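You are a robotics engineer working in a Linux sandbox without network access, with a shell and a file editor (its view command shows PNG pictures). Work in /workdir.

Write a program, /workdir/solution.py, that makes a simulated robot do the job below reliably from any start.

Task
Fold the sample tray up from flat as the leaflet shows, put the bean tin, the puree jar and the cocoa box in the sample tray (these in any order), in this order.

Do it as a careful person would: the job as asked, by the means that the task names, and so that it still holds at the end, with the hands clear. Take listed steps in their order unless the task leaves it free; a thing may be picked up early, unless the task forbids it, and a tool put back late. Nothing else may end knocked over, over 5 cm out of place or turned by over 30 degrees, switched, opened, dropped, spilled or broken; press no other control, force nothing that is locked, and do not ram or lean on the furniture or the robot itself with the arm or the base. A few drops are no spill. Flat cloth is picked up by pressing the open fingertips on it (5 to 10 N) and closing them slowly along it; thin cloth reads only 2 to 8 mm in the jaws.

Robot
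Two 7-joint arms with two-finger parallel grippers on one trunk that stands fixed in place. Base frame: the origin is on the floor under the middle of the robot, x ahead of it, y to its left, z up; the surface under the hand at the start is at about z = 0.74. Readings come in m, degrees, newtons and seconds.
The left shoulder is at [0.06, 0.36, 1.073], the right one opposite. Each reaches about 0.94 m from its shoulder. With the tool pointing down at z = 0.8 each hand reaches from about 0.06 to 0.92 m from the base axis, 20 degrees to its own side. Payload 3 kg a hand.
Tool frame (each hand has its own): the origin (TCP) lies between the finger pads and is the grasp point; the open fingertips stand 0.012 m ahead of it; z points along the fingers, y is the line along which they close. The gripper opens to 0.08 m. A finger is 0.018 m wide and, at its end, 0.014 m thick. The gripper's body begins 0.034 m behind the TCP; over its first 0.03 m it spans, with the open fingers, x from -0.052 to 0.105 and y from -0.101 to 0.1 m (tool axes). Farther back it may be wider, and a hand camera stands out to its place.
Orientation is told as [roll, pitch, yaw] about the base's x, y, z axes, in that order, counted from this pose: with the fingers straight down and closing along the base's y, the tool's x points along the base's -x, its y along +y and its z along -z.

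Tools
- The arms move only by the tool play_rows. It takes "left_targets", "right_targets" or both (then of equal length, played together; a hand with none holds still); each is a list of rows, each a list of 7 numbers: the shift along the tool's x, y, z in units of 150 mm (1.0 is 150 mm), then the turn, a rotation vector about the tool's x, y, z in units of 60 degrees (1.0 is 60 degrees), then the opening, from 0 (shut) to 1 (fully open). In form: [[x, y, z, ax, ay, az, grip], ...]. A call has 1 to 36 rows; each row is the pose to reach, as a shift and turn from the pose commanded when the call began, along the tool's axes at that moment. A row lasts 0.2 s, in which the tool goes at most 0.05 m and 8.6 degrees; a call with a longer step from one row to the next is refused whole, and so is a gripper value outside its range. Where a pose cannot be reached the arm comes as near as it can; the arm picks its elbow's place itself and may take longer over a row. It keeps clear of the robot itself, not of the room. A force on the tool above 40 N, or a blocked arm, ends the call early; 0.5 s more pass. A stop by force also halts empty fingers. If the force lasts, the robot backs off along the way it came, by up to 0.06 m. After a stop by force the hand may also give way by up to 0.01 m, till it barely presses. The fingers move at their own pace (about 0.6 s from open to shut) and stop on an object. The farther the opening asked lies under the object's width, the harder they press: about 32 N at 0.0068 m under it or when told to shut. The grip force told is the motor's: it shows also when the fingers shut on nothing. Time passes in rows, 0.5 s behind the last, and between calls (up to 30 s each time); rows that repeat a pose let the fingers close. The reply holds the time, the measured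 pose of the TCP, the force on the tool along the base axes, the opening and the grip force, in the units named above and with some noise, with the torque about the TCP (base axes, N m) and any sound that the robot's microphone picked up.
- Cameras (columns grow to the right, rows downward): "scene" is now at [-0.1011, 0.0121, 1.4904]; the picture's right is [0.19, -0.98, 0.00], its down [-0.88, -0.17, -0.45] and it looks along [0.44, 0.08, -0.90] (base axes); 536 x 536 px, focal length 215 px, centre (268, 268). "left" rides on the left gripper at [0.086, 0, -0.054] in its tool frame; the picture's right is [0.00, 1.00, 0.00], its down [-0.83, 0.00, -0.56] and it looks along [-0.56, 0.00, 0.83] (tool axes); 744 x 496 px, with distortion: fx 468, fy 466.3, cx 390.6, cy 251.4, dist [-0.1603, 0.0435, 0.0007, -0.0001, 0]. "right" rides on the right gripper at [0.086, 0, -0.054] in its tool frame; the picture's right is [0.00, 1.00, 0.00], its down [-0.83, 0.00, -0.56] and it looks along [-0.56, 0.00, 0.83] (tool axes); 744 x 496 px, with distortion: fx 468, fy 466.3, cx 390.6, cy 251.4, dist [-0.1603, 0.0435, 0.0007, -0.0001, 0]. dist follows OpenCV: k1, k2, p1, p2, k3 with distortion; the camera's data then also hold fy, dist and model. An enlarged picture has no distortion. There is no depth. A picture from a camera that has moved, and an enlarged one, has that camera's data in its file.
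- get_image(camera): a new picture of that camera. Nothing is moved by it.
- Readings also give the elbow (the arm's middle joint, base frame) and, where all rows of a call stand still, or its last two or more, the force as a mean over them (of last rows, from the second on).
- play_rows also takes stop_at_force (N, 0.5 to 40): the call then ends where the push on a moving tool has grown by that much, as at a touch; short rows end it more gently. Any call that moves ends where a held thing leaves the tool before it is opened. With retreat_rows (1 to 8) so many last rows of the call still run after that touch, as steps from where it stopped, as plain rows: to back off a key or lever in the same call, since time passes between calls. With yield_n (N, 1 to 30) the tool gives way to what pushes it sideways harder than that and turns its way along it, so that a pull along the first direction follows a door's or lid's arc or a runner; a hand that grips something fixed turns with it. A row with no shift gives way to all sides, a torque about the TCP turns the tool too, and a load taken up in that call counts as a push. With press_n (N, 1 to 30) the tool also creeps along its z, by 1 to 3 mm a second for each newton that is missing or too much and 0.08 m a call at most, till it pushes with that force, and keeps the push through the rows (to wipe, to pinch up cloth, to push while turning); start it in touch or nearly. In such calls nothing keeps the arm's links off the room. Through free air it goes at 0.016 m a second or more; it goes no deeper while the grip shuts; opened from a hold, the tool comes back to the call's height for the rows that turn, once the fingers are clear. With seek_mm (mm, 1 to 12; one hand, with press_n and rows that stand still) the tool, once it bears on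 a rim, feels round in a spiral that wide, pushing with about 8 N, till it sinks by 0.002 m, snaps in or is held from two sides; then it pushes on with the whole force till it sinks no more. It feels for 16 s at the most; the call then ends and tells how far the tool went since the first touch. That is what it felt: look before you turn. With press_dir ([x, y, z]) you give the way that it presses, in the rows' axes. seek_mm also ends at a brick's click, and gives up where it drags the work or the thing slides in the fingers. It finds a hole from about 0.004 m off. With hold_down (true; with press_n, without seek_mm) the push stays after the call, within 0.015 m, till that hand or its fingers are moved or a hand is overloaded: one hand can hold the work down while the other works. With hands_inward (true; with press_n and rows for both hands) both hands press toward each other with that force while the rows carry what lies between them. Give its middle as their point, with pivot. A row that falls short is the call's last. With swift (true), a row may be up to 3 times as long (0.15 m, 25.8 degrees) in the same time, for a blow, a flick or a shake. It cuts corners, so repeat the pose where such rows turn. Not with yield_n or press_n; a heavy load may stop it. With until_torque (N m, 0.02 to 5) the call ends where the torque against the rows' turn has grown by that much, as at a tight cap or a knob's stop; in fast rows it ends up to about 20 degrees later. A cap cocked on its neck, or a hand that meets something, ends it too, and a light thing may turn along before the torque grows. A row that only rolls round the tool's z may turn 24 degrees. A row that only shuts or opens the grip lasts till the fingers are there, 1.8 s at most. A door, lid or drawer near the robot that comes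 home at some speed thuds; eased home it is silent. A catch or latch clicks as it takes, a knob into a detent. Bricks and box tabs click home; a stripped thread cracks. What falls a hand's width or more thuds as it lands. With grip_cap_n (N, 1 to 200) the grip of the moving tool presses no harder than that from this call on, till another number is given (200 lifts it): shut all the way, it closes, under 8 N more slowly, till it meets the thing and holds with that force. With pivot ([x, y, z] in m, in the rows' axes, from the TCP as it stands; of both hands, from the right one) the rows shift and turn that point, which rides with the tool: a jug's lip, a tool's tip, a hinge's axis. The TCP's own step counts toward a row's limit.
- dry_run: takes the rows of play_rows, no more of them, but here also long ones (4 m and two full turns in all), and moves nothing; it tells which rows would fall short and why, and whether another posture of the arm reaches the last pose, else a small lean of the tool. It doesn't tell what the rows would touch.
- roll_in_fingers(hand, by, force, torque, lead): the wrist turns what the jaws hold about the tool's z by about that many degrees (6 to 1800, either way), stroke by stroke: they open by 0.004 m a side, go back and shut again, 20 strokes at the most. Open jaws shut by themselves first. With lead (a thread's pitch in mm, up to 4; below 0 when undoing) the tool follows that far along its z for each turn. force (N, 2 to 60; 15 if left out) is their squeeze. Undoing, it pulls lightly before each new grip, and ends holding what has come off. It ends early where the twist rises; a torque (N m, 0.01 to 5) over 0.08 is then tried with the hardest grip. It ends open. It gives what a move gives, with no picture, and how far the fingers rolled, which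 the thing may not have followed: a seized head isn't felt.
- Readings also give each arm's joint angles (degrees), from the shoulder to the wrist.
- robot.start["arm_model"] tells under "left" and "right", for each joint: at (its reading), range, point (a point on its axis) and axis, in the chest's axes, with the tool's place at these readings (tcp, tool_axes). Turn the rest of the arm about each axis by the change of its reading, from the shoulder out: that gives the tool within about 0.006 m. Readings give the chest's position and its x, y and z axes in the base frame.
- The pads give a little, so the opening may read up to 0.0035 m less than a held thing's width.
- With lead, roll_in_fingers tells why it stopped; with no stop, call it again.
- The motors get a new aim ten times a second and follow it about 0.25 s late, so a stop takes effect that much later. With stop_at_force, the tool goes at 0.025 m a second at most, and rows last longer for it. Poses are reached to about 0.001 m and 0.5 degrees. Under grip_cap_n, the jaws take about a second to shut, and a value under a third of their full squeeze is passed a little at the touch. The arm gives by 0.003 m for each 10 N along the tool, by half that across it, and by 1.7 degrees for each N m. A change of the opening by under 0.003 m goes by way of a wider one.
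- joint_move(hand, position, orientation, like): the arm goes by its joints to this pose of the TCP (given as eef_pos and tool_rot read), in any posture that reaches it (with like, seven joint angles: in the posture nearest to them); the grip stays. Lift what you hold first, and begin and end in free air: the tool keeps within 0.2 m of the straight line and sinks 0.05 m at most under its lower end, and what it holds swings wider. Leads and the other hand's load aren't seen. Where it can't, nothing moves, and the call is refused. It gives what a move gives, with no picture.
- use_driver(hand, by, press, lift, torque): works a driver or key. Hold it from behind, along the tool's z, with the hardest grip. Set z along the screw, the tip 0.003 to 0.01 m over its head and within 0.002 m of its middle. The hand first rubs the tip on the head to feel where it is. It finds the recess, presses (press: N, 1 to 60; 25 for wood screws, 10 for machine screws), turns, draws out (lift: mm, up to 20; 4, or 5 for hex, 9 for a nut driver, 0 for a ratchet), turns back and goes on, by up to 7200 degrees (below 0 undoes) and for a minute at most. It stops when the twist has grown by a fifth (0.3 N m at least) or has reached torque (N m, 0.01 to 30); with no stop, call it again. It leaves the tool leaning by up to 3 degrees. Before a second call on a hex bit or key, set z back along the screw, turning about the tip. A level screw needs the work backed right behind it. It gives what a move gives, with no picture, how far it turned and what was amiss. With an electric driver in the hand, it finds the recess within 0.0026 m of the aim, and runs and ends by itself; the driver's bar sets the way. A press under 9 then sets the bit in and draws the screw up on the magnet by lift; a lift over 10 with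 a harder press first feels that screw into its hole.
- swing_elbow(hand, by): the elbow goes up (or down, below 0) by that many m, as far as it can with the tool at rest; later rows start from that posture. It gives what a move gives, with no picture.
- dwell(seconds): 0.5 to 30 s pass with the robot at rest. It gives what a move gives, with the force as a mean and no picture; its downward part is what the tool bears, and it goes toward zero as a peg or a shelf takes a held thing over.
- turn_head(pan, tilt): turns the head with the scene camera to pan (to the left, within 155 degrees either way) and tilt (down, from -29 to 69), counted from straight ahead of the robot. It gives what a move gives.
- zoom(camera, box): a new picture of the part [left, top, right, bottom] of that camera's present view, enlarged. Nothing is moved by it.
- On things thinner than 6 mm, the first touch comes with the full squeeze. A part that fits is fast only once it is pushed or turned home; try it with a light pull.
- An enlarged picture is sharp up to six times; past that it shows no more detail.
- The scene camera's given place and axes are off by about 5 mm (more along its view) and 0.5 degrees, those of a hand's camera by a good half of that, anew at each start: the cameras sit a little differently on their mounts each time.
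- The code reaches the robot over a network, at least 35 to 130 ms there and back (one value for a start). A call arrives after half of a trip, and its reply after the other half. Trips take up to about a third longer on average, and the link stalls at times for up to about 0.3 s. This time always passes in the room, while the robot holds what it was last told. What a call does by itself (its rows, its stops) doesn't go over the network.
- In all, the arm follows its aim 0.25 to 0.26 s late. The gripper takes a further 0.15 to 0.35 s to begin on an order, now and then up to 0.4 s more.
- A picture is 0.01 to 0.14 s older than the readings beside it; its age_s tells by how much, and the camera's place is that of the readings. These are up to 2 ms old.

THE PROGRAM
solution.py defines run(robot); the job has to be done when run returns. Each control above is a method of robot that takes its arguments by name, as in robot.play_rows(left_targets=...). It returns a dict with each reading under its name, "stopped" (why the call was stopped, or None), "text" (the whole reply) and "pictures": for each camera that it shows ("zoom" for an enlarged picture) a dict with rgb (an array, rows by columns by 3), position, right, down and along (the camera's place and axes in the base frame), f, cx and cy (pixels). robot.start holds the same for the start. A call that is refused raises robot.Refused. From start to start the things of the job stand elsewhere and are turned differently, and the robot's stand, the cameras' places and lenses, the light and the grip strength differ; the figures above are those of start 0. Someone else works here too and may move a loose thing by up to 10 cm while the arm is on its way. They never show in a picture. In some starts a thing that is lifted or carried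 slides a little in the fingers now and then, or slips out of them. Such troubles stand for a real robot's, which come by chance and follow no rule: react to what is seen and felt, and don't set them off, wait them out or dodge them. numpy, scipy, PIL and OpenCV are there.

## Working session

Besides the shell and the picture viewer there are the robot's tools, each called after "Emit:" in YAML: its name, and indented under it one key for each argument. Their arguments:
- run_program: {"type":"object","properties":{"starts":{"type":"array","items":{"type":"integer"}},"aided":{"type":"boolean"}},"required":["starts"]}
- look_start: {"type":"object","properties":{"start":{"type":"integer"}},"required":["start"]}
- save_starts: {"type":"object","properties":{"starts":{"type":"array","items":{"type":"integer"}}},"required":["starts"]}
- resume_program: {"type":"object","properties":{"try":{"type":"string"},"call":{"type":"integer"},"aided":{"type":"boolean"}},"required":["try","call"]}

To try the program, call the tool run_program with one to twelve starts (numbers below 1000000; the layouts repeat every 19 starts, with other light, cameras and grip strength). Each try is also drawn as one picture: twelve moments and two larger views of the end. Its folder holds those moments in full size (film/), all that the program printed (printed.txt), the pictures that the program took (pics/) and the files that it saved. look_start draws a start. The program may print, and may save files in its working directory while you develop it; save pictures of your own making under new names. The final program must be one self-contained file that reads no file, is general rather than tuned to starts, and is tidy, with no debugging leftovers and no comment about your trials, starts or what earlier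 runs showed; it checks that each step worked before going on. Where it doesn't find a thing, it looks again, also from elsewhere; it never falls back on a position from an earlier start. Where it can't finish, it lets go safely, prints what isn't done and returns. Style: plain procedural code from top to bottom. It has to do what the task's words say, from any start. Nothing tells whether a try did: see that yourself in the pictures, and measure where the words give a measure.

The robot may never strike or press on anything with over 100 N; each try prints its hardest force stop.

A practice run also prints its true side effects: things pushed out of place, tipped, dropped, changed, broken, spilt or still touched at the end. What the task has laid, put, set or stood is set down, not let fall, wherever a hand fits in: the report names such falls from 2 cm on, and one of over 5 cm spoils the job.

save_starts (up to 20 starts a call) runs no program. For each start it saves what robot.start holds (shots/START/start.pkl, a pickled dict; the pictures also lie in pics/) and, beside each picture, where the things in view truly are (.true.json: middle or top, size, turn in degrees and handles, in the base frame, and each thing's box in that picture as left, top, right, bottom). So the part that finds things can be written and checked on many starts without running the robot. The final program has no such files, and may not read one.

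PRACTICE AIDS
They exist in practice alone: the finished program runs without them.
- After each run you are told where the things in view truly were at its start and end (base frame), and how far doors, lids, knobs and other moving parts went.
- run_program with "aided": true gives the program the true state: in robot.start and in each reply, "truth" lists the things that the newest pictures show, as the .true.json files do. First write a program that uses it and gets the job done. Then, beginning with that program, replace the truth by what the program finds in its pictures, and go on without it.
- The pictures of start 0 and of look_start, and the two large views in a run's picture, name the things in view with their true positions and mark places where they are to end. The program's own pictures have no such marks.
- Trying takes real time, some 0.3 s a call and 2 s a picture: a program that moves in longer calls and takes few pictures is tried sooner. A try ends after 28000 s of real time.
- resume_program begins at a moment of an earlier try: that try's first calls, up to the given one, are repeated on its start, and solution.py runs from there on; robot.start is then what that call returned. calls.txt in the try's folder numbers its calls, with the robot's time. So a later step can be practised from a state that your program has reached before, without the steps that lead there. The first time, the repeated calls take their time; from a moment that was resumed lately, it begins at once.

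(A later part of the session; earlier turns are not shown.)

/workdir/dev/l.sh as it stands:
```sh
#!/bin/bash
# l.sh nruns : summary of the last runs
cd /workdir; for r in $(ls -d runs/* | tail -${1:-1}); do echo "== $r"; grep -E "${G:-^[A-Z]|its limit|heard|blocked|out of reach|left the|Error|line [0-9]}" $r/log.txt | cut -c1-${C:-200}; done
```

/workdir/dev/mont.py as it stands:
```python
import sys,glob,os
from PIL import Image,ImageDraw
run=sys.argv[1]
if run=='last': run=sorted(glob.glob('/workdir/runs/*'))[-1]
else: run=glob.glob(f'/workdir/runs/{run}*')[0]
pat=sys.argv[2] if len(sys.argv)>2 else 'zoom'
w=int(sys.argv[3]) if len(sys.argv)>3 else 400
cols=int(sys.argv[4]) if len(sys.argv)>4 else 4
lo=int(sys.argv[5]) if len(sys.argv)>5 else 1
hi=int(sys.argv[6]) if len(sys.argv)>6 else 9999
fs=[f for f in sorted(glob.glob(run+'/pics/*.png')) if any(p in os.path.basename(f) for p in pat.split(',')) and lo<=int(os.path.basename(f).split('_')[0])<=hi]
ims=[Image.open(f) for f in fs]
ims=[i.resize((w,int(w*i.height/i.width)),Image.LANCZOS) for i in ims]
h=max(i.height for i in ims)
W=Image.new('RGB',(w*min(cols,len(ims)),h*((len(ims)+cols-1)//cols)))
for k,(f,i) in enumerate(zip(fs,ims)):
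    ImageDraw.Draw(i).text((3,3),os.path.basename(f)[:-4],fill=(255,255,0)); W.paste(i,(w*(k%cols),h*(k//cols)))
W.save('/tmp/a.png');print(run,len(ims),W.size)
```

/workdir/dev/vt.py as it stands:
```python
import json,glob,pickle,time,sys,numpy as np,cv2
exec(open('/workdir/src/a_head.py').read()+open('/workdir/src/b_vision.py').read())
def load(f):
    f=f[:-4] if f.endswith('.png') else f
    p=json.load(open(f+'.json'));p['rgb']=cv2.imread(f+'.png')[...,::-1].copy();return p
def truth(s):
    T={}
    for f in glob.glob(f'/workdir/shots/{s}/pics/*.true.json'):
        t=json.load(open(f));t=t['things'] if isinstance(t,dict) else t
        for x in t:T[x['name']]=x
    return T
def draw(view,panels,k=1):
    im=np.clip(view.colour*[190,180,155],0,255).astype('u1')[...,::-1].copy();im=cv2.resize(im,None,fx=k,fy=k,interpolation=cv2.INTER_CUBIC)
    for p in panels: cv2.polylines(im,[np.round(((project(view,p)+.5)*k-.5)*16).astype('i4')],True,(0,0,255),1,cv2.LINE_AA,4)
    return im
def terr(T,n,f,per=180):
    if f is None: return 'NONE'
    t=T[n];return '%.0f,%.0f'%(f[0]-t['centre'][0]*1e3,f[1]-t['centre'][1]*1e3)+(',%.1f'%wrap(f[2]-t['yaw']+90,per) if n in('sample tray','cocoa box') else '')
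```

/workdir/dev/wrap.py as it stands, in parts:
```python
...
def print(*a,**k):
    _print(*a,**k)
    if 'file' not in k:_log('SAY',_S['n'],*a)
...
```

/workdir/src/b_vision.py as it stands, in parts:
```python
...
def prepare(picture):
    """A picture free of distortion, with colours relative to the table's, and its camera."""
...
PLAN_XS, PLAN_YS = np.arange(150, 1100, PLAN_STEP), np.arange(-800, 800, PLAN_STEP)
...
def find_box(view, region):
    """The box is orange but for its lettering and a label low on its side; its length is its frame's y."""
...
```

Emit:
run_program:
  starts: [16,2,5]
  aided: true

```text
start 16: the program ran to its end; ended at 1459 s after 657 calls; force stops 22, the hardest at 51 N; side effects: none; picture: runs/043_start16/film.png
truly, at the start (base frame, m): sample tray middle [0.379, 0.025, 0.741], turned -118.0 degrees; bean tin middle [0.603, 0.456, 0.765], turned -162.0 degrees; sample tray inside top [0.382, 0.023, 0.742], turned -118.0 degrees; puree jar middle [0.376, -0.235, 0.764], turned -19.0 degrees; cocoa box middle [0.467, -0.286, 0.763], turned 123.0 degrees; sample tray left wall top middle [0.457, 0.171, 0.741], turned to 0.0 degrees (shut 90.0, open 0.0); sample tray left inner wall middle [0.471, 0.197, 0.741], turned to 0.0 degrees (shut 90.0, open 0.0); sample tray left outer wall middle [0.442, 0.144, 0.741], turned to 0.0 degrees (shut 90.0, open 0.0); sample tray left back ear middle [0.524, 0.098, 0.741], turned to 0.0 degrees (shut 90.0, open 0.0); leaflet middle [0.706, 0.098, 0.873], turned -102.0 degrees; sample tray left front ear middle [0.36, 0.186, 0.741], turned to 0.0 degrees (shut 90.0, open 0.0); sample tray back wall middle [0.462, -0.02, 0.741], turned to 0.0 degrees (shut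 90.0, open 0.0); sample tray front wall middle [0.295, 0.07, 0.741], turned to 0.0 degrees (shut 90.0, open 0.0); sample tray right outer wall middle [0.315, -0.093, 0.741], turned to 0.0 degrees (shut 90.0, open 0.0); sample tray right back ear middle [0.398, -0.136, 0.741], turned to 0.0 degrees (shut 90.0, open 0.0); sample tray right front ear middle [0.234, -0.048, 0.741], turned to 0.0 degrees (shut 90.0, open 0.0)
truly, at the end (base frame, m): sample tray middle [0.327, -0.009, 0.741], turned -99.0 degrees; bean tin middle [0.603, 0.456, 0.765], turned -162.0 degrees; sample tray inside top [0.331, -0.009, 0.742], turned -99.0 degrees; puree jar middle [0.43, -0.38, 0.764], turned -19.0 degrees; cocoa box middle [0.467, -0.286, 0.763], turned 123.0 degrees; sample tray left inner wall middle [0.35, 0.139, 0.791], turned to 8.5 degrees (shut 90.0, open 0.0)
truly, parts that move: sample tray left wall top turns from 90 (shut) to 0 (open) degrees: 0 at the start, 0 to 132.9 on the way, 81.6 at the end; sample tray left inner wall turns from 90 (shut) to 0 (open) degrees: 0 at the start, -1.3 to 123.7 on the way, 8.5 at the end; sample tray left outer wall turns from 90 (shut) to 0 (open) degrees: 0 at the start, -0.2 to 90.3 on the way, 19.5 at the end; sample tray left back ear turns from 90 (shut) to 0 (open) degrees: 0 at the start, -18.1 to 156.7 on the way, 92.3 at the end; sample tray left front ear turns from 90 (shut) to 0 (open) degrees: 0 at the start, -27.6 to 148.6 on the way, 88.3 at the end; sample tray back wall turns from 90 (shut) to 0 (open) degrees: 0 at the start, 0 to 145.9 on the way, 85.8 at the end; sample tray front wall turns from 90 (shut) to 0 (open) degrees: 0 at the start, 0 to 148.9 on the way, 83 at the end; sample tray right outer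 wall turns from 90 (shut) to 0 (open) degrees: 0 at the start, 0 to 92.9 on the way, 89.5 at the end
ding the blank: stopped in row 8 (right hand): the force on the tool passed its limit at 40 N (the readings are from after the stop); the commanded pose is now the measured one.
Sliding the blank: stopped in row 5 (right hand): the force on the tool passed its limit at 40 N (the readings are from after the stop); the commanded pose is now the measured one.
Sliding the blank: stopped in row 8 (left hand): the force on the tool passed its limit at 40 N (the readings are from after the stop); the commanded pose is now the measured one.
Trying to fold the right ears: stopped in row 21 (right hand): the force on the tool passed its limit at 46 N (the readings are from after the stop); the commanded pose is now the measured one.
Trying to lock the right end wall: stopped in row 2 (right hand): the force on the tool passed its limit at 51 N (the readings are from after the stop); the commanded pose is now the measured one.
Trying to lock the right end wall: stopped in row 3 (right hand): the force on the tool passed its limit at 40 N (the readings are from after the stop); the commanded pose is now the measured one.
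Trying to lock the right end wall: stopped in row 3 (right hand): the force on the tool passed its limit at 40 N (the readings are from after the stop); the commanded pose is now the measured one.
Trying to fold the left ears: a pose is out of reach.
Trying to fold the left ears: a pose is out of reach.
Trying to fold the left ears: a pose is out of reach.
Trying to fold the left ears: a pose is out of reach.
Trying to lock the left end wall: stopped in row 5 (left hand): the held thing left the tool; the commanded pose is now the measured one.
Trying to lock the left end wall: stopped in row 2 (right hand): the force on the tool passed its limit at 40 N (the readings are from after the stop); the commanded pose is now the measured one.
Trying to lock the left end wall: the end wall is not between the fingers.
Trying to lock the left end wall: stopped in row 3 (right hand): the force on the tool passed its limit at 40 N (the readings are from after the stop); the commanded pose is now the measured one.
Trying to lock the left end wall: the end wall is not between the fingers.
Trying to lock the left end wall: the end wall is not between the fingers.
Trying to lock the left end wall: the end wall is not between the fingers.
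Could not lock the left end wall.
Not done: folding the tray, packing the cocoa box, packing the bean tin, packing the puree jar.

start 2: the program ran to its end; ended at 800 s after 352 calls; force stops 2, the hardest at 40 N; side effects: none; picture: runs/043_start2/film.png
truly, at the start (base frame, m): sample tray middle [0.616, -0.098, 0.741], turned -103.0 degrees; bean tin middle [0.512, 0.259, 0.765], turned -135.0 degrees; sample tray inside top [0.62, -0.099, 0.742], turned -103.0 degrees; puree jar middle [0.523, -0.284, 0.766], turned -74.0 degrees; cocoa box middle [0.762, -0.35, 0.763], turned 106.0 degrees; sample tray right inner wall middle [0.573, -0.289, 0.741], turned to 0.0 degrees (shut 90.0, open 0.0); sample tray right front ear middle [0.496, -0.207, 0.741], turned to 0.0 degrees (shut 90.0, open 0.0); sample tray left inner wall middle [0.659, 0.093, 0.741], turned to -0.0 degrees (shut 90.0, open 0.0); sample tray right wall top middle [0.58, -0.259, 0.741], turned to 0.0 degrees (shut 90.0, open 0.0); sample tray left wall top middle [0.653, 0.063, 0.741], turned to -0.0 degrees (shut 90.0, open 0.0); sample tray right outer wall middle [0.587, -0.229, 0.741], turned to -0.0 degrees (shut 90.0, open 0.0); sample tray left outer wall middle [0.646, 0.033, 0.741], turned to 0.0 degrees (shut 90.0, open 0.0); sample tray left front ear middle [0.555, 0.052, 0.741], turned to 0.0 degrees (shut 90.0, open 0.0); sample tray left back ear middle [0.736, 0.011, 0.741], turned to 0.0 degrees (shut 90.0, open 0.0); sample tray right back ear middle [0.678, -0.248, 0.741], turned to 0.0 degrees (shut 90.0, open 0.0); sample tray front wall middle [0.524, -0.077, 0.741], turned to 0.0 degrees (shut 90.0, open 0.0)
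truly, at the end (base frame, m): sample tray middle [0.53, 0.204, 0.741], turned -155.0 degrees; bean tin middle [0.673, 0.45, 0.765], turned -135.0 degrees; sample tray inside top [0.532, 0.2, 0.742], turned -155.0 degrees; puree jar middle [0.528, -0.42, 0.764], turned -74.0 degrees; cocoa box middle [0.762, -0.35, 0.763], turned 106.0 degrees; sample tray front wall middle [0.499, 0.271, 0.768], turned to 74.0 degrees (shut 90.0, open 0.0); sample tray right front ear middle [0.412, 0.199, 0.775], turned to 77.9 degrees (shut 90.0, open 0.0); sample tray left front ear middle [0.62, 0.326, 0.767], turned to 0.9 degrees (shut 90.0, open 0.0)
truly, parts that move: sample tray right inner wall turns from 90 (shut) to 0 (open) degrees: 0 at the start, 0 to 1.1 on the way, 0.1 at the end; sample tray right front ear turns from 90 (shut) to 0 (open) degrees: 0 at the start, -13.3 to 151.5 on the way, 77.9 at the end; sample tray left inner wall turns from 90 (shut) to 0 (open) degrees: -0 at the start, -0 to 0.3 on the way, 0 at the end; sample tray right wall top turns from 90 (shut) to 0 (open) degrees: 0 at the start, -0.1 to 5.9 on the way, -0.1 at the end; sample tray left wall top turns from 90 (shut) to 0 (open) degrees: -0 at the start, -0.3 to 1.4 on the way, 0.2 at the end; sample tray right outer wall turns from 90 (shut) to 0 (open) degrees: -0 at the start, -7.4 to -0 on the way, -0.1 at the end; sample tray left outer wall turns from 90 (shut) to 0 (open) degrees: 0 at the start, 0 to 1.6 on the way, -0 at the end; sample tray left front ear turns from 90 (shut) to 0 (open) degrees: 0 at the start, -13.3 to 0.9 on the way, 0.9 at the end
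Trying to fold the right ears: stopped in row 34 (left hand): the force on the tool passed its limit at 40 N (the readings are from after the stop); the commanded pose is now the measured one.
Trying to fold the right ears: stopped in row 25 (left hand): the force on the tool passed its limit at 40 N (the readings are from after the stop); the commanded pose is now the measured one.
Trying to fold the right ears: a pose is out of reach.
Trying to fold the right ears: a pose is out of reach.
Trying to fold the right ears: a pose is out of reach.
Could not fold the right ears.
Not done: folding the tray, packing the cocoa box, packing the bean tin, packing the puree jar.

start 5: the program ran to its end; ended at 511 s after 431 calls; force stops 0; side effects: none; picture: runs/043_start5/film.png
truly, at the start (base frame, m): sample tray middle [0.461, -0.065, 0.741], turned 125.0 degrees; bean tin middle [0.463, 0.294, 0.765], turned -154.0 degrees; sample tray inside top [0.458, -0.067, 0.742], turned 125.0 degrees; puree jar middle [0.378, -0.362, 0.764], turned 64.0 degrees; cocoa box middle [0.49, -0.28, 0.763], turned -54.0 degrees; sample tray right front ear middle [0.461, 0.097, 0.741], turned to 0.0 degrees (shut 90.0, open 0.0); sample tray front wall middle [0.539, -0.011, 0.741], turned to 0.0 degrees (shut 90.0, open 0.0); sample tray left back ear middle [0.462, -0.227, 0.741], turned to 0.0 degrees (shut 90.0, open 0.0); sample tray left inner wall middle [0.574, -0.225, 0.741], turned to 0.0 degrees (shut 90.0, open 0.0); sample tray left wall top middle [0.556, -0.2, 0.741], turned to 0.0 degrees (shut 90.0, open 0.0); sample tray left outer wall middle [0.539, -0.175, 0.741], turned to 0.0 degrees (shut 90.0, open 0.0); sample tray right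 outer wall middle [0.384, 0.045, 0.741], turned to 0.0 degrees (shut 90.0, open 0.0); sample tray right inner wall middle [0.349, 0.095, 0.741], turned to 0.0 degrees (shut 90.0, open 0.0); sample tray left front ear middle [0.614, -0.12, 0.741], turned to 0.0 degrees (shut 90.0, open 0.0); sample tray back wall middle [0.384, -0.119, 0.741], turned to 0.0 degrees (shut 90.0, open 0.0); sample tray right back ear middle [0.309, -0.01, 0.741], turned to 0.0 degrees (shut 90.0, open 0.0)
truly, at the end (base frame, m): sample tray middle [0.461, -0.065, 0.741], turned 125.0 degrees; bean tin middle [0.567, 0.29, 0.765], turned -153.0 degrees; sample tray inside top [0.458, -0.067, 0.742], turned 125.0 degrees; puree jar middle [0.378, -0.362, 0.764], turned 64.0 degrees; cocoa box middle [0.49, -0.28, 0.763], turned -54.0 degrees; sample tray left back ear middle [0.462, -0.227, 0.741], turned to 0.0 degrees (shut 90.0, open 0.0)
truly, parts that move: sample tray right front ear turns from 90 (shut) to 0 (open) degrees: 0 at the start, 0 to 0 on the way, 0 at the end; sample tray front wall turns from 90 (shut) to 0 (open) degrees: 0 at the start, 0 to 0 on the way, 0 at the end; sample tray left back ear turns from 90 (shut) to 0 (open) degrees: 0 at the start, 0 to 0 on the way, 0 at the end; sample tray left inner wall turns from 90 (shut) to 0 (open) degrees: 0 at the start, 0 to 0 on the way, 0 at the end; sample tray left wall top turns from 90 (shut) to 0 (open) degrees: 0 at the start, 0 to 0 on the way, 0 at the end; sample tray left outer wall turns from 90 (shut) to 0 (open) degrees: 0 at the start, 0 to 0 on the way, 0 at the end; sample tray right outer wall turns from 90 (shut) to 0 (open) degrees: 0 at the start, 0 to 0 on the way, 0 at the end; sample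 tray right inner wall turns from 90 (shut) to 0 (open) degrees: 0 at the start, 0 to 0 on the way, 0 at the end
hand.
Standing the cocoa box aside: the cocoa box is not below the hand.
Standing the cocoa box aside: the cocoa box is not below the hand.
Standing the cocoa box aside: the cocoa box is not below the hand.
Standing the cocoa box aside: the cocoa box is not below the hand.
Standing the cocoa box aside: the cocoa box is not below the hand.
Standing the cocoa box aside: the cocoa box is not below the hand.
Trying to raise the near long wall: the things could not be cleared from the work area.
Standing the cocoa box aside: the cocoa box is not below the hand.
Standing the cocoa box aside: the cocoa box is not below the hand.
Standing the cocoa box aside: the cocoa box is not below the hand.
Standing the cocoa box aside: the cocoa box is not below the hand.
Standing the cocoa box aside: the cocoa box is not below the hand.
Standing the cocoa box aside: the cocoa box is not below the hand.
Standing the cocoa box aside: the cocoa box is not below the hand.
Standing the cocoa box aside: the cocoa box is not below the hand.
Trying to raise the near long wall: the things could not be cleared from the work area.
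Standing the cocoa box aside: the cocoa box is not below the hand.
Standing the cocoa box aside: the cocoa box is not below the hand.
Standing the cocoa box aside: the cocoa box is not below the hand.
Standing the cocoa box aside: the cocoa box is not below the hand.
Standing the cocoa box aside: the cocoa box is not below the hand.
Standing the cocoa box aside: the cocoa box is not below the hand.
Standing the cocoa box aside: the cocoa box is not below the hand.
Standing the cocoa box aside: the cocoa box is not below the hand.
Trying to raise the near long wall: the things could not be cleared from the work area.
Standing the cocoa box aside: the cocoa box is not below the hand.
Standing the cocoa box aside: the cocoa box is not below the hand.
Standing the cocoa box aside: the cocoa box is not below the hand.
Standing the cocoa box aside: the cocoa box is not below the hand.
Standing the cocoa box aside: the cocoa box is not below the hand.
Standing the cocoa box aside: the cocoa box is not below the hand.
Standing the cocoa box aside: the cocoa box is not below the hand.
Standing the cocoa box aside: the cocoa box is not below the hand.
Trying to raise the near long wall: the things could not be cleared from the work area.
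Could not raise the near long wall.
Not done: folding the tray, packing the cocoa box, packing the bean tin, packing the puree jar.
```

```bash
cd /workdir; ls runs | tail -3; grep -h ^END runs/043*/log.txt; G='^(INSP|SURV|DONE|GRASP|SAY)|its limit|heard|reach|left the' C=190 dev/l.sh 3 | sed 's/stopped in row/row/; s/(the readings.*//; s/the force on the tool passed its limit/LIM/; s/ edge .*//' | grep -v "cocoa box is not below" | awk '/^==/{r=$2} r!~/start5/ && !/^SURVEY/ && !/^SAY/'
```

```text
043_start16
043_start2
043_start5
END 657 cpu 55.3 wall 16:06:36 from 15:42:39
END 352 cpu 33.6 wall 15:55:31 from 15:42:39
END 431 cpu 87.6 wall 15:50:58 from 15:42:39
== runs/043_start16
GRASP 22 jar [386 -237 0] e10,0 right yaw 0.0 gap 45.4
DONE move_thing 28 None
#40 slide<bring_blank l [-41.0 81.0 2.3] F [-0.7 -0.0 0.5] g79.9 r [39.7 -127.5 2.2] F [0.1 -0.0 0.4] g79.9 row 13 (left hand): F passed its limit at 40 N 
RAISE slide row 13 (left hand): LIM at 40 N 
DONE slide 52 None
INSPECT 61 [365.3 -1.9 -1.9] [5 5] TRUE [365 0 -2.0] 
DONE crease_long_wall 81 None
INSPECT 84 [368.1 -2.5 -1.1] [16 6] TRUE [368 -1 -1.0] fw=7
INSPECT 93 [367.6 -2.5 -1.1] [16 8] TRUE [368 -1 -1.0] fw=7
#95 touch_down<lift_panel r [-147.6 -63.0 0.4] F [0.0 -1.1 -1.3] g13.9 row 13 (right hand): F passed its limit at 40 N 
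#109 meet_edge<lift_panel r [-138.4 -63.5 0.4] F [-0.2 -0.3 0.0] g0.1 row 2 (right hand): F passed its limit at 40 N 
RAISE crease_long_wall row 2 (right hand): LIM at 40 N 
INSPECT 116 [367.6 -2.5 -1.1] [17 8] TRUE [368 -1 -1.0] fw=7
DONE crease_long_wall 142 None
INSPECT 145 [371.1 -1.5 -0.6] [88 4] TRUE [371 -1 -1.0] fw=89 lfe=-13 rfe=-13
#157 slide<bring_blank l [-59.9 112.3 2.3] F [-0.4 1.2 2.3] g79.6 r [-57.6 -110.0 2.3] F [0.5 0.1 -0.2] g79.6 row 20 (left hand): F passed its limit at 40 N 
RAISE slide row 20 (left hand): LIM at 40 N 
DONE slide 169 None
INSPECT 176 [294.6 -2.5 -0.4] [90 4] TRUE [294 0 0.0] fw=88 lfe=-13 rfe=-13
DONE crease_long_wall 199 None
INSPECT 202 [294.2 -4.0 -0.9] [88 86] TRUE [293 0 -1.0] bw=87 fw=88 lbe=-6 lfe=-13 rbe=-6 rfe=-13
#212 slide<bring_blank l [3.5 111.5 2.3] F [0.4 0.4 0.4] g79.6 r [3.6 -111.1 2.5] F [-0.1 0.4 0.5] g80.2 row 7 (right hand): F passed its limit at 40 N 
RAISE slide row 7 (right hand): LIM at 40 N 
#222 slide<bring_blank l [4.9 112.7 2.3] F [0.1 1.1 4.5] g79.6 r [6.5 -112.9 2.7] F [0.9 0.0 0.3] g80.2 row 8 (right hand): F passed its limit at 40 N 
RAISE slide row 8 (right hand): LIM at 40 N 
#232 slide<bring_blank l [4.1 112.0 2.4] F [0.8 1.1 1.9] g79.5 r [6.2 -111.6 2.4] F [0.8 -1.1 1.1] g80.2 row 8 (left hand): F passed its limit at 40 N 
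RAISE slide row 8 (left hand): LIM at 40 N 
#243 slide<bring_blank l [1.5 109.9 2.1] F [-0.2 -0.1 1.1] g79.6 r [3.3 -110.4 2.5] F [-0.6 0.5 -0.5] g80.2 row 6 (left hand): F passed its limit at 40 N 
RAISE slide row 6 (left hand): LIM at 40 N 
#253 slide<bring_blank l [2.4 111.9 2.2] F [0.8 0.2 0.1] g79.6 r [2.0 -112.6 3.1] F [-0.5 0.5 0.7] g80.2 row 5 (right hand): F passed its limit at 40 N 
RAISE slide row 5 (right hand): LIM at 40 N 
#263 slide<bring_blank l [1.0 112.4 2.3] F [0.4 -0.3 1.3] g79.6 r [0.5 -111.6 2.5] F [-0.2 -0.5 0.3] g80.2 row 4 (right hand): F passed its limit at 40 N 
RAISE slide row 4 (right hand): LIM at 40 N 
#273 slide<bring_blank l [4.4 112.5 2.3] F [-0.7 2.6 4.5] g79.5 r [4.1 -109.4 2.4] F [-0.1 0.8 0.4] g80.1 row 7 (left hand): F passed its limit at 40 N 
RAISE slide row 7 (left hand): LIM at 40 N 
#284 slide<bring_blank l [4.5 111.1 2.3] F [0.9 0.5 0.3] g79.6 r [5.3 -111.7 2.6] F [-0.2 -1.0 -0.5] g80.2 row 6 (right hand): F passed its limit at 40 N 
RAISE slide row 6 (right hand): LIM at 40 N 
#294 slide<bring_blank l [5.3 112.9 2.4] F [-0.6 1.2 0.8] g79.6 r [6.6 -112.6 2.6] F [-0.9 1.9 1.0] g80.2 row 8 (right hand): F passed its limit at 40 N 
RAISE slide row 8 (right hand): LIM at 40 N 
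#304 slide<bring_blank l [0.6 112.1 2.3] F [0.7 0.1 -0.7] g79.6 r [1.0 -110.6 2.4] F [-0.4 0.3 1.0] g80.2 row 5 (right hand): F passed its limit at 40 N 
RAISE slide row 5 (right hand): LIM at 40 N 
#314 slide<bring_blank l [6.6 112.4 2.0] F [0.7 0.2 1.8] g79.6 r [7.0 -112.7 2.4] F [-0.7 0.7 3.8] g80.2 row 8 (left hand): F passed its limit at 40 N 
RAISE slide row 8 (left hand): LIM at 40 N 
INSPECT 326 [338.1 -4.0 -0.3] [88 86 0 120] TRUE [337 0 0.0] bw=86 fw=88 lbe=-6 lfe=-13 rbe=-6 rfe=-13
#332 crease_ear<fold_ears r [41.3 -136.8 20.1] F [0.3 0.5 0.3] g0.2 row 21 (right hand): F passed its limit at 46 N 
INSPECT 341 [321.4 15.2 -6.6] [88 87 12 120] TRUE [321 19 -6.0] bw=87 fw=88 lbe=-6 lfe=-13 rbe=15 rfe=-13
INSPECT 351 [321.4 19.2 -6.4] [88 77 82 120] TRUE [321 19 -6.0] bw=78 fw=88 lbe=-6 lfe=-13 rbe=86 rfe=-13
#354 touch_down<lift_panel r [-1.9 -247.1 0.5] F [0.3 0.1 0.4] g0.0 row 10 (right hand): F passed its limit at 40 N 
#375 roll_end<close_end r [0.3 -95.6 46.4] F [0.3 0.8 0.5] g79.1 row 2 (right hand): F passed its limit at 51 N 
RAISE roll_end row 2 (right hand): LIM at 51 N 
#378 travel<park l [-0.6 108.5 65.5] F [-0.7 -0.1 -0.5] g80.0 r [1.5 -96.8 111.3] F [0.5 0.3 0.3] g80.4 row 3 (right hand): F passed its limit at 40 N 
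RAISE survey row 3 (right hand): LIM at 40 N 
#379 travel<park l [-1.6 109.7 94.0] F [-4.1 5.7 0.1] g80.0 r [-0.3 -97.2 116.2] F [-1.6 -3.0 3.8] g80.4 row 3 (right hand): F passed its limit at 40 N 
RAISE survey row 3 (right hand): LIM at 40 N 
INSPECT 388 [320.9 18.7 -6.4] [80 83 79 4] TRUE [322 19 -6.0] bw=85 fw=79 lbe=-6 lfe=-13 rbe=86 rfe=-13 riw=57 row=47
DONE roll_end 396 None
#405 press_tabs<close_end r [0.0 -103.7 12.6] F [-3.5 -2.7 21.3] g6.9 heard: click click t861
DONE press_tabs 405 None
INSPECT 416 [321.4 17.7 -6.1] [77 84 0 50] TRUE [321 19 -6.0] bw=86 fw=77 lbe=-6 lfe=-12 rbe=90 rfe=-14 riw=92 row=90 rwt=88
#428 crease_ear<fold_ears l [-71.4 162.3 21.0] F [-0.7 -0.3 -0.4] g0.2 left hand out of reach approached as far as the arm can: row 8 (row 8: the arm would meet the other arm; short by 0.004
INSPECT 439 [332.3 6.8 -10.0] [78 86 92 7] TRUE [331 9 -10.0] bw=86 fw=79 lbe=93 lfe=7 rbe=90 rfe=-14 riw=94 row=90 rwt=86
#446 travel<crease_ear l [-102.1 139.1 39.7] F [-0.5 0.1 -0.1] g0.2 left hand out of reach approached as far as the arm can: row 8 (row 8: the arm would meet the other arm; short by 0.023 m 
INSPECT 458 [331.3 5.3 -9.8] [78 86 92 6] TRUE [330 7 -10.0] bw=86 fw=79 lbe=93 lfe=7 rbe=90 rfe=-14 riw=93 row=90 rwt=86
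#466 travel<crease_ear l [-101.6 139.9 42.3] F [-0.5 -0.6 -0.4] g0.1 left hand out of reach approached as far as the arm can: row 8 (row 8: the arm would meet the other arm; short by 0.023 m
INSPECT 479 [331.3 2.8 -9.8] [78 86 92 5] TRUE [330 4 -10.0] bw=86 fw=79 lbe=93 lfe=7 rbe=90 rfe=-14 riw=92 row=90 rwt=87
#486 travel<crease_ear l [-100.8 140.3 40.7] F [-0.2 0.4 -1.0] g0.2 left hand out of reach approached as far as the arm can: row 8 (row 8: the arm would meet the other arm; short by 0.022 m 
INSPECT 498 [331.8 2.3 -9.8] [78 86 93 6] TRUE [330 3 -10.0] bw=86 fw=79 lbe=93 lfe=7 rbe=90 rfe=-14 riw=91 row=90 rwt=88
INSPECT 513 [330.8 2.3 -9.3] [78 86 93 89] TRUE [330 3 -9.0] bw=86 fw=79 lbe=92 lfe=88 rbe=90 rfe=-14 riw=92 row=90 rwt=87
DONE roll_end 540 None
#542 pinch_end<press_tabs l [-1.2 104.6 16.8] F [1.2 2.0 1.1] g7.9 row 5 (left hand): the held thing left the tool; the commanded pose is now the measured one t1196
RAISE press_tabs row 5 (left hand): the held thing left the tool; the commanded pose is now the measured one
#544 let_go<keep_trying l [-2.2 103.5 23.3] F [-1.7 -0.9 0.0] g79.9 row 2 (right hand): F passed its limit at 40 N 
INSPECT 556 [327.4 -2.0 -8.8] [84 84 86 0] TRUE [328 1 -9.0] bw=86 fw=84 lbe=90 lfe=88 liw=70 low=51 lwt=26 rbe=90 rfe=-19 riw=94 row=90 rwt=86
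DONE roll_end 567 None
#571 let_go<keep_trying l [1.4 103.9 31.9] F [-0.0 2.6 -0.4] g79.8 row 3 (right hand): F passed its limit at 40 N 
INSPECT 582 [327.4 -2.0 -8.8] [84 84 82 2] TRUE [328 -3 -9.0] bw=86 fw=83 lbe=93 lfe=88 liw=8 low=16 lwt=82 rbe=90 rfe=-19 riw=92 row=90 rwt=87
DONE roll_end 593 None
INSPECT 609 [326.4 -6.0 -8.8] [85 84 82 2] TRUE [328 -2 -9.0] bw=86 fw=83 lbe=92 lfe=88 liw=8 low=21 lwt=82 rbe=90 rfe=-19 riw=93 row=90 rwt=86
DONE roll_end 621 None
INSPECT 637 [326.9 -9.0 -8.8] [84 84 82 2] TRUE [328 -5 -9.0] bw=86 fw=83 lbe=92 lfe=88 liw=8 low=20 lwt=82 rbe=90 rfe=-18 riw=94 row=90 rwt=86
DONE roll_end 648 None
== runs/043_start2
GRASP 15 jar [525 -283 0] e2,-1 right yaw 0.0 gap 45.6
DONE move_thing 19 None
GRASP 29 tin [510 264 0] e-2,2 left yaw 0.0 gap 50.1
DONE move_thing 33 None
DONE slide 48 None
INSPECT 55 [610.0 -10.2 -2.0] [0 0] TRUE [612 -15 -2.0] 
DONE crease_long_wall 86 None
INSPECT 89 [613.0 -10.9 -1.5] [0 0] TRUE [615 -16 -1.0] 
INSPECT 96 [613.0 -10.9 -1.2] [1 0] TRUE [615 -16 -1.0] 
DONE crease_long_wall 129 None
INSPECT 133 [617.5 -12.0 -0.5] [86 0] TRUE [619 -17 0.0] fw=86
DONE slide 146 None
INSPECT 155 [550.7 7.3 1.2] [86 0] TRUE [553 2 1.0] fw=86
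DONE crease_long_wall 172 None
INSPECT 175 [549.8 6.8 0.7] [86 87] TRUE [552 2 1.0] bw=87 fw=86 lbe=-8 rbe=-8
INSPECT 187 [550.3 6.9 0.9] [86 88 0 0] TRUE [552 2 1.0] bw=87 fw=86 lbe=-8 rbe=-8
#194 crease_ear<fold_ears r [26.9 -84.8 21.9] F [0.4 0.4 3.1] g0.0 row 34 (left hand): F passed its limit at 40 N 
INSPECT 202 [518.4 32.9 -11.5] [86 88 1 0] TRUE [519 28 -12.0] bw=87 fw=86 lbe=-8 rbe=2
INSPECT 219 [499.9 73.9 -27.5] [86 78 5 0] TRUE [500 69 -28.0] bw=78 fw=86 lbe=-7 rbe=5
GRASP 229 tin [662 302 0] e0,1 left yaw 0.0 gap 50.0
DONE move_thing 233 None
INSPECT 242 [499.9 73.9 -27.5] [86 80 5 0] TRUE [500 69 -28.0] bw=78 fw=86 lbe=-7 rbe=5
INSPECT 259 [501.4 123.9 -41.5] [86 84 7 0] TRUE [500 119 -41.0] bw=83 fw=86 lbe=-7 rbe=8
GRASP 269 tin [720 294 0] e0,-1 left yaw 0.0 gap 50.0
DONE move_thing 273 None
INSPECT 280 [501.4 123.9 -41.5] [86 84 6 0] TRUE [500 119 -41.0] bw=83 fw=86 lbe=-7 rbe=8
#286 crease_ear<fold_ears r [25.9 -118.4 20.5] F [-0.5 0.2 -1.1] g0.1 row 25 (left hand): F passed its limit at 40 N 
GRASP 299 tin [628 414 0] e-2,-1 left yaw 0.0 gap 50.0
DONE move_thing 303 None
INSPECT 311 [513.7 170.4 -53.7] [86 86 13 0] TRUE [512 165 -54.0] bw=87 fw=85 lbe=-7 rbe=15 row=-2
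#322 crease_ear<fold_ears r [-17.2 -91.6 17.7] F [-0.5 -0.1 -0.3] g0.3 right hand out of reach approached as far as the arm can: row 31 (row 31: the arm would meet the other arm; short by 0.
INSPECT 331 [526.1 187.2 -58.5] [82 78 89 66] TRUE [524 183 -58.0] bw=78 fw=81 lbe=-7 rbe=89 rfe=67 row=-2
#336 crease_ear<fold_ears r [-30.4 -79.3 19.4] F [0.6 -0.6 0.4] g0.0 right hand out of reach approached as far as the arm can: row 33 (row 33: the arm would meet the other arm; short by 0.00
INSPECT 345 [531.8 207.9 -64.8] [75 79 88 78] TRUE [529 204 -65.0] bw=78 fw=74 lbe=-7 rbe=89 rfe=78
#350 travel<crease_ear r [-48.5 -144.0 118.6] F [1.0 0.7 -0.4] g0.1 right hand out of reach approached as far as the arm can: row 4 (row 4: the arm would meet the other arm; short by 0.026 m
```

```bash
cd /workdir; grep -E "^#(36[89]|37[0-9]|39[0-7]|428|446|53[7-9]|54[0-4]) " runs/043_start16/log.txt | sed 's/stopped in row/row/; s/(the readings.*; the/;/' | cut -c1-330; grep -E "^#[0-9]+ (travel<park|park)" runs/043_start16/log.txt | sed 's/ .* J/ J/' | sed -n '1p;2p;9p;20,24p'; grep -c joint_move runs/043_start*/log.txt; python3 dev/mont.py 043_start5 right 600 2 10 45
```

```text
#368 meet_edge<lift_panel r [-2.4 -237.3 0.3] F [0.4 -1.8 1.0] g0.0 t770
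#369 meet_edge<lift_panel r [-2.4 -237.2 0.3] F [1.4 -2.7 1.0] g0.0 t771
#370 meet_edge<lift_panel r [-2.4 -236.9 0.5] F [1.7 -4.0 0.1] g0.0 t773
#371 lift_panel<roll_end r [-2.9 -184.8 45.5] F [-0.1 -1.0 0.1] g0.0 t780
#372 roll_end<close_end r [-0.2 -225.5 39.9] F [-0.1 -0.5 0.5] g79.5 t784
#373 roll_end<close_end r [-0.5 -101.5 54.5] F [-0.1 5.4 10.0] g80.0 t792
#374 roll_end<close_end r [-0.6 -96.4 47.2] F [-1.8 9.5 32.8] g80.0 t794
#375 roll_end<close_end r [0.3 -95.6 46.4] F [0.3 0.8 0.5] g79.1 row 2 (right hand): F passed its limit at 51 N ; commanded pose is now the measured one t794
#376 let_go<keep_trying r [0.4 -97.5 47.0] F [0.1 -2.4 1.5] g80.4 t796
#377 let_go<keep_trying r [0.9 -96.4 101.3] F [-0.5 0.0 -0.5] g80.4 t798
#378 travel<park l [-0.6 108.5 65.5] F [-0.7 -0.1 -0.5] g80.0 r [1.5 -96.8 111.3] F [0.5 0.3 0.3] g80.4 row 3 (right hand): F passed its limit at 40 N ; commanded pose is now the measured one t800 J [4.1 5.5 32.9 163.0 -12.3 12.2 42.5] [-32.4 -39.1 91.6 154.8 63.2 44.6 11.3]
#379 travel<park l [-1.6 109.7 94.0] F [-4.1 5.7 0.1] g80.0 r [-0.3 -97.2 116.2] F [-1.6 -3.0 3.8] g80.4 row 3 (right hand): F passed its limit at 40 N ; commanded pose is now the measured one t801 J [1.6 -2.3 39.8 163.8 4.2 17.7 31.1] [-31.6 -39.2 90.4 154.9 62.5 45.3 11.5]
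#390 touch_down<hold_tray l [0.4 109.3 2.3] F [-0.5 0.1 0.2] g80.0 row 9 (left hand): F changed by as much as was asked; the commanded pose now lies on the row's line as far along as the tool got t821
#391 bear_down<hold_tray l [0.3 109.3 2.0] F [-1.2 3.0 22.8] g80.0 t823
#392 roll_end<close_end r [-0.6 -187.2 42.2] F [1.0 -0.2 -0.1] g0.0 t827
#393 roll_end<close_end r [0.4 -226.8 40.8] F [-0.2 -0.5 0.0] g80.1 t832
#394 roll_end<close_end r [-0.3 -105.4 51.5] F [0.7 -0.1 0.7] g80.0 t839
#395 roll_end<close_end r [-0.1 -104.3 35.6] F [-1.0 1.0 1.1] g80.1 t841
#396 roll_end<close_end r [-0.9 -102.8 18.6] F [0.3 2.8 -1.4] g18.5 t844
#397 pinch_end<press_tabs r [-0.7 -103.6 17.6] F [-1.4 2.3 0.3] g13.0 t845
#428 crease_ear<fold_ears l [-71.4 162.3 21.0] F [-0.7 -0.3 -0.4] g0.2 left hand out of reach approached as far as the arm can: row 8 (row 8: the arm would meet the other arm; short by 0.004 m and 0.0 degrees) t928
#446 travel<crease_ear l [-102.1 139.1 39.7] F [-0.5 0.1 -0.1] g0.2 left hand out of reach approached as far as the arm can: row 8 (row 8: the arm would meet the other arm; short by 0.023 m and 0.0 degrees) t969
#537 roll_end<close_end l [-0.4 226.5 41.1] F [-0.3 1.1 0.1] g79.7 t1181
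#538 roll_end<close_end l [-1.6 106.4 52.4] F [0.4 -0.0 1.0] g79.8 t1189
#539 roll_end<close_end l [-1.0 104.0 36.6] F [0.8 -0.3 1.8] g79.8 t1190
#540 roll_end<close_end l [-0.6 101.5 19.9] F [0.2 -2.9 4.3] g19.4 t1192
#541 pinch_end<press_tabs l [-1.0 103.5 18.6] F [1.2 0.2 2.2] g13.3 t1194
#542 pinch_end<press_tabs l [-1.2 104.6 16.8] F [1.2 2.0 1.1] g7.9 row 5 (left hand): the held thing left the tool; the commanded pose is now the measured one t1196
#543 let_go<keep_trying l [-1.1 103.9 16.8] F [-0.2 1.6 -0.1] g79.9 t1198
#544 let_go<keep_trying l [-2.2 103.5 23.3] F [-1.7 -0.9 0.0] g79.9 row 2 (right hand): F passed its limit at 40 N ; commanded pose is now the measured one t1199
#1 J [-1.9 -44.0 -18.0 156.1 -13.5 67.1 -9.7] [-8.3 -42.5 -12.3 156.0 -9.1 66.1 -13.7]
#13 J [-1.9 -44.0 -18.0 156.1 -13.5 67.1 -9.7] [-8.5 -42.6 -11.9 156.2 -8.8 65.9 -13.7]
#86 park<survey joint_move 
#244 J [-16.2 -42.0 -5.3 156.3 -3.9 65.9 -18.5] [-43.4 -44.2 19.7 155.8 14.6 67.5 -34.9]
#254 J [-18.0 -41.7 -3.9 156.3 -2.9 65.4 -19.7] [-44.5 -44.1 20.6 155.7 15.1 67.3 -35.4]
#264 J [-19.0 -41.7 -2.7 156.4 -2.0 65.5 -20.2] [-44.3 -44.3 20.3 155.9 15.1 67.5 -35.4]
#274 J [-20.2 -41.5 -1.5 156.5 -1.1 65.2 -20.8] [-45.6 -44.8 21.6 155.7 16.1 68.1 -36.1]
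#285 J [-21.8 -41.6 0.0 156.4 -0.1 65.4 -21.8] [-47.3 -44.6 22.9 155.6 17.0 67.7 -37.2]
runs/043_start16/log.txt:15
runs/043_start2/log.txt:1
runs/043_start5/log.txt:1Traceback (most recent call last):
  File "/workdir/dev/mont.py", line 14, in <module>
    h=max(i.height for i in ims)
ValueError: max() iterable argument is empty
```

View /tmp/a.png

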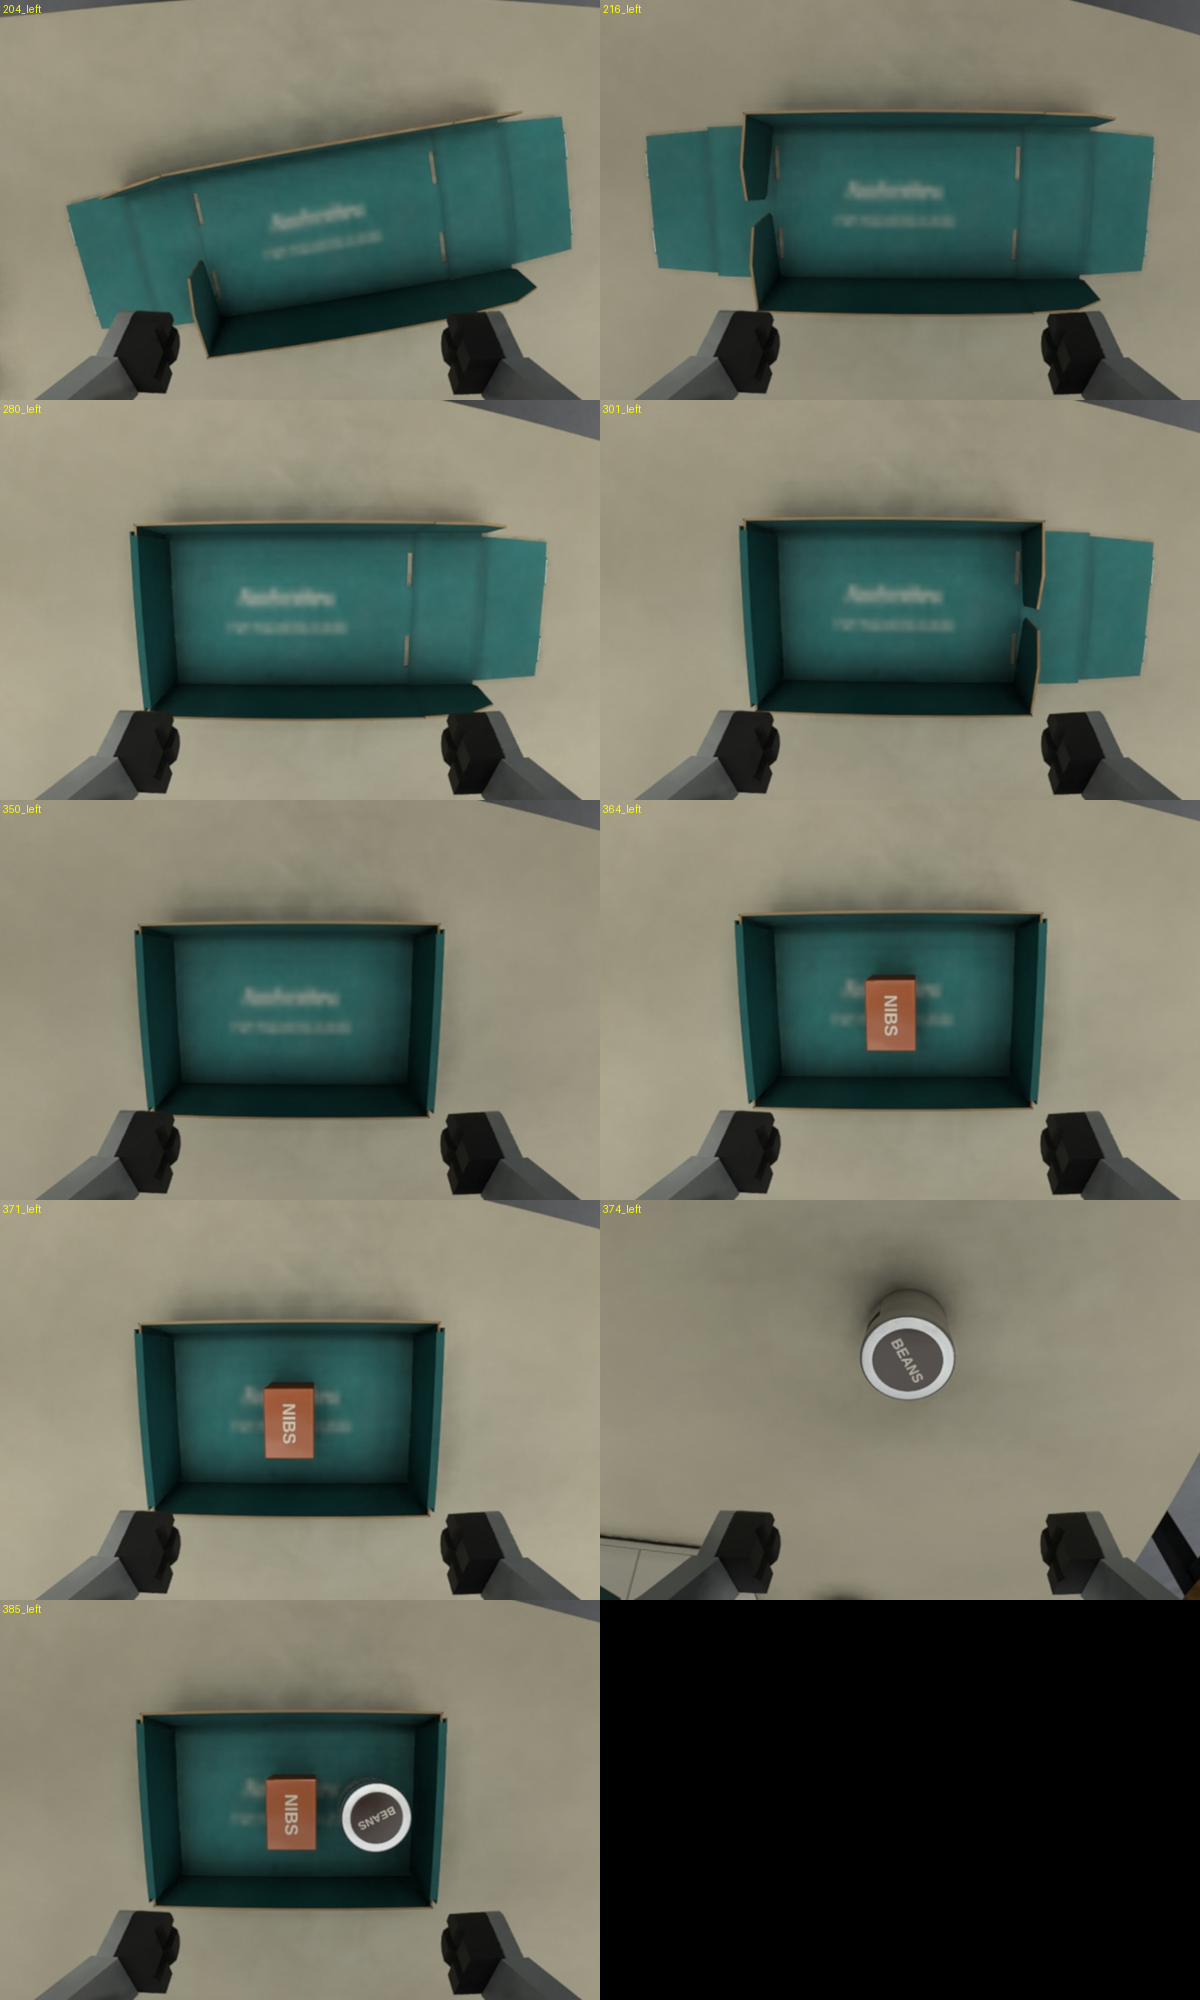

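```bash
cd /workdir; grep -E "^(SURVEY|GRASP|#[0-9]+ travel<grasp)" runs/043_start5/log.txt | head -6 | cut -c1-200; f=$(ls runs/043_start5/pics/*right.png | sed -n 2p); echo $f; cat > /tmp/t5.py <<E
exec(open('/workdir/dev/vt.py').read())
v=prepare(load('$f'))
im=draw(v,[]);m=im.copy();m[v.orange]=(0,0,255)
cv2.imwrite('/tmp/a.png',np.hstack([im,m]))
print(find_box(v,np.ones((len(PLAN_XS),len(PLAN_YS)))))
E
python3 /tmp/t5.py
```

```text
SURVEY 6 [469.2 -68.5 35.3] box [497 -286 36] e7,-6,-0 tin [476 292 0] e13,-2 jar [386 -370 0] e8,-8 edge [241.9 0.0 -6.4] 522.4
SURVEY 10 [469.2 -68.5 35.3] box [497 -286 39] e7,-6,3 tin [476 292 0] e13,-2 jar [386 -370 0] e8,-8 edge [241.9 0.0 -6.4] 522.4
#11 travel<grasp l [212.4 291.6 158.1] F [-1.1 0.0 -0.1] g80.2 t11
SURVEY 17 [469.2 -68.5 35.3] box [497 -286 36] e7,-6,-0 tin [476 292 0] e13,-2 jar [386 -370 0] e8,-8 edge [241.9 0.0 -6.4] 522.4
#18 travel<grasp l [214.5 291.4 161.5] F [-0.2 -0.1 0.1] g80.2 t20
SURVEY 24 [469.2 -68.5 35.3] box [497 -286 36] e7,-6,-0 tin [476 292 0] e13,-2 jar [386 -370 0] e8,-8 edge [241.9 0.0 -6.4] 522.4
runs/043_start5/pics/046_right.png
(array([ 501.36695945, -275.13288537,   34.5       ]), 0.36433017025744124)
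```

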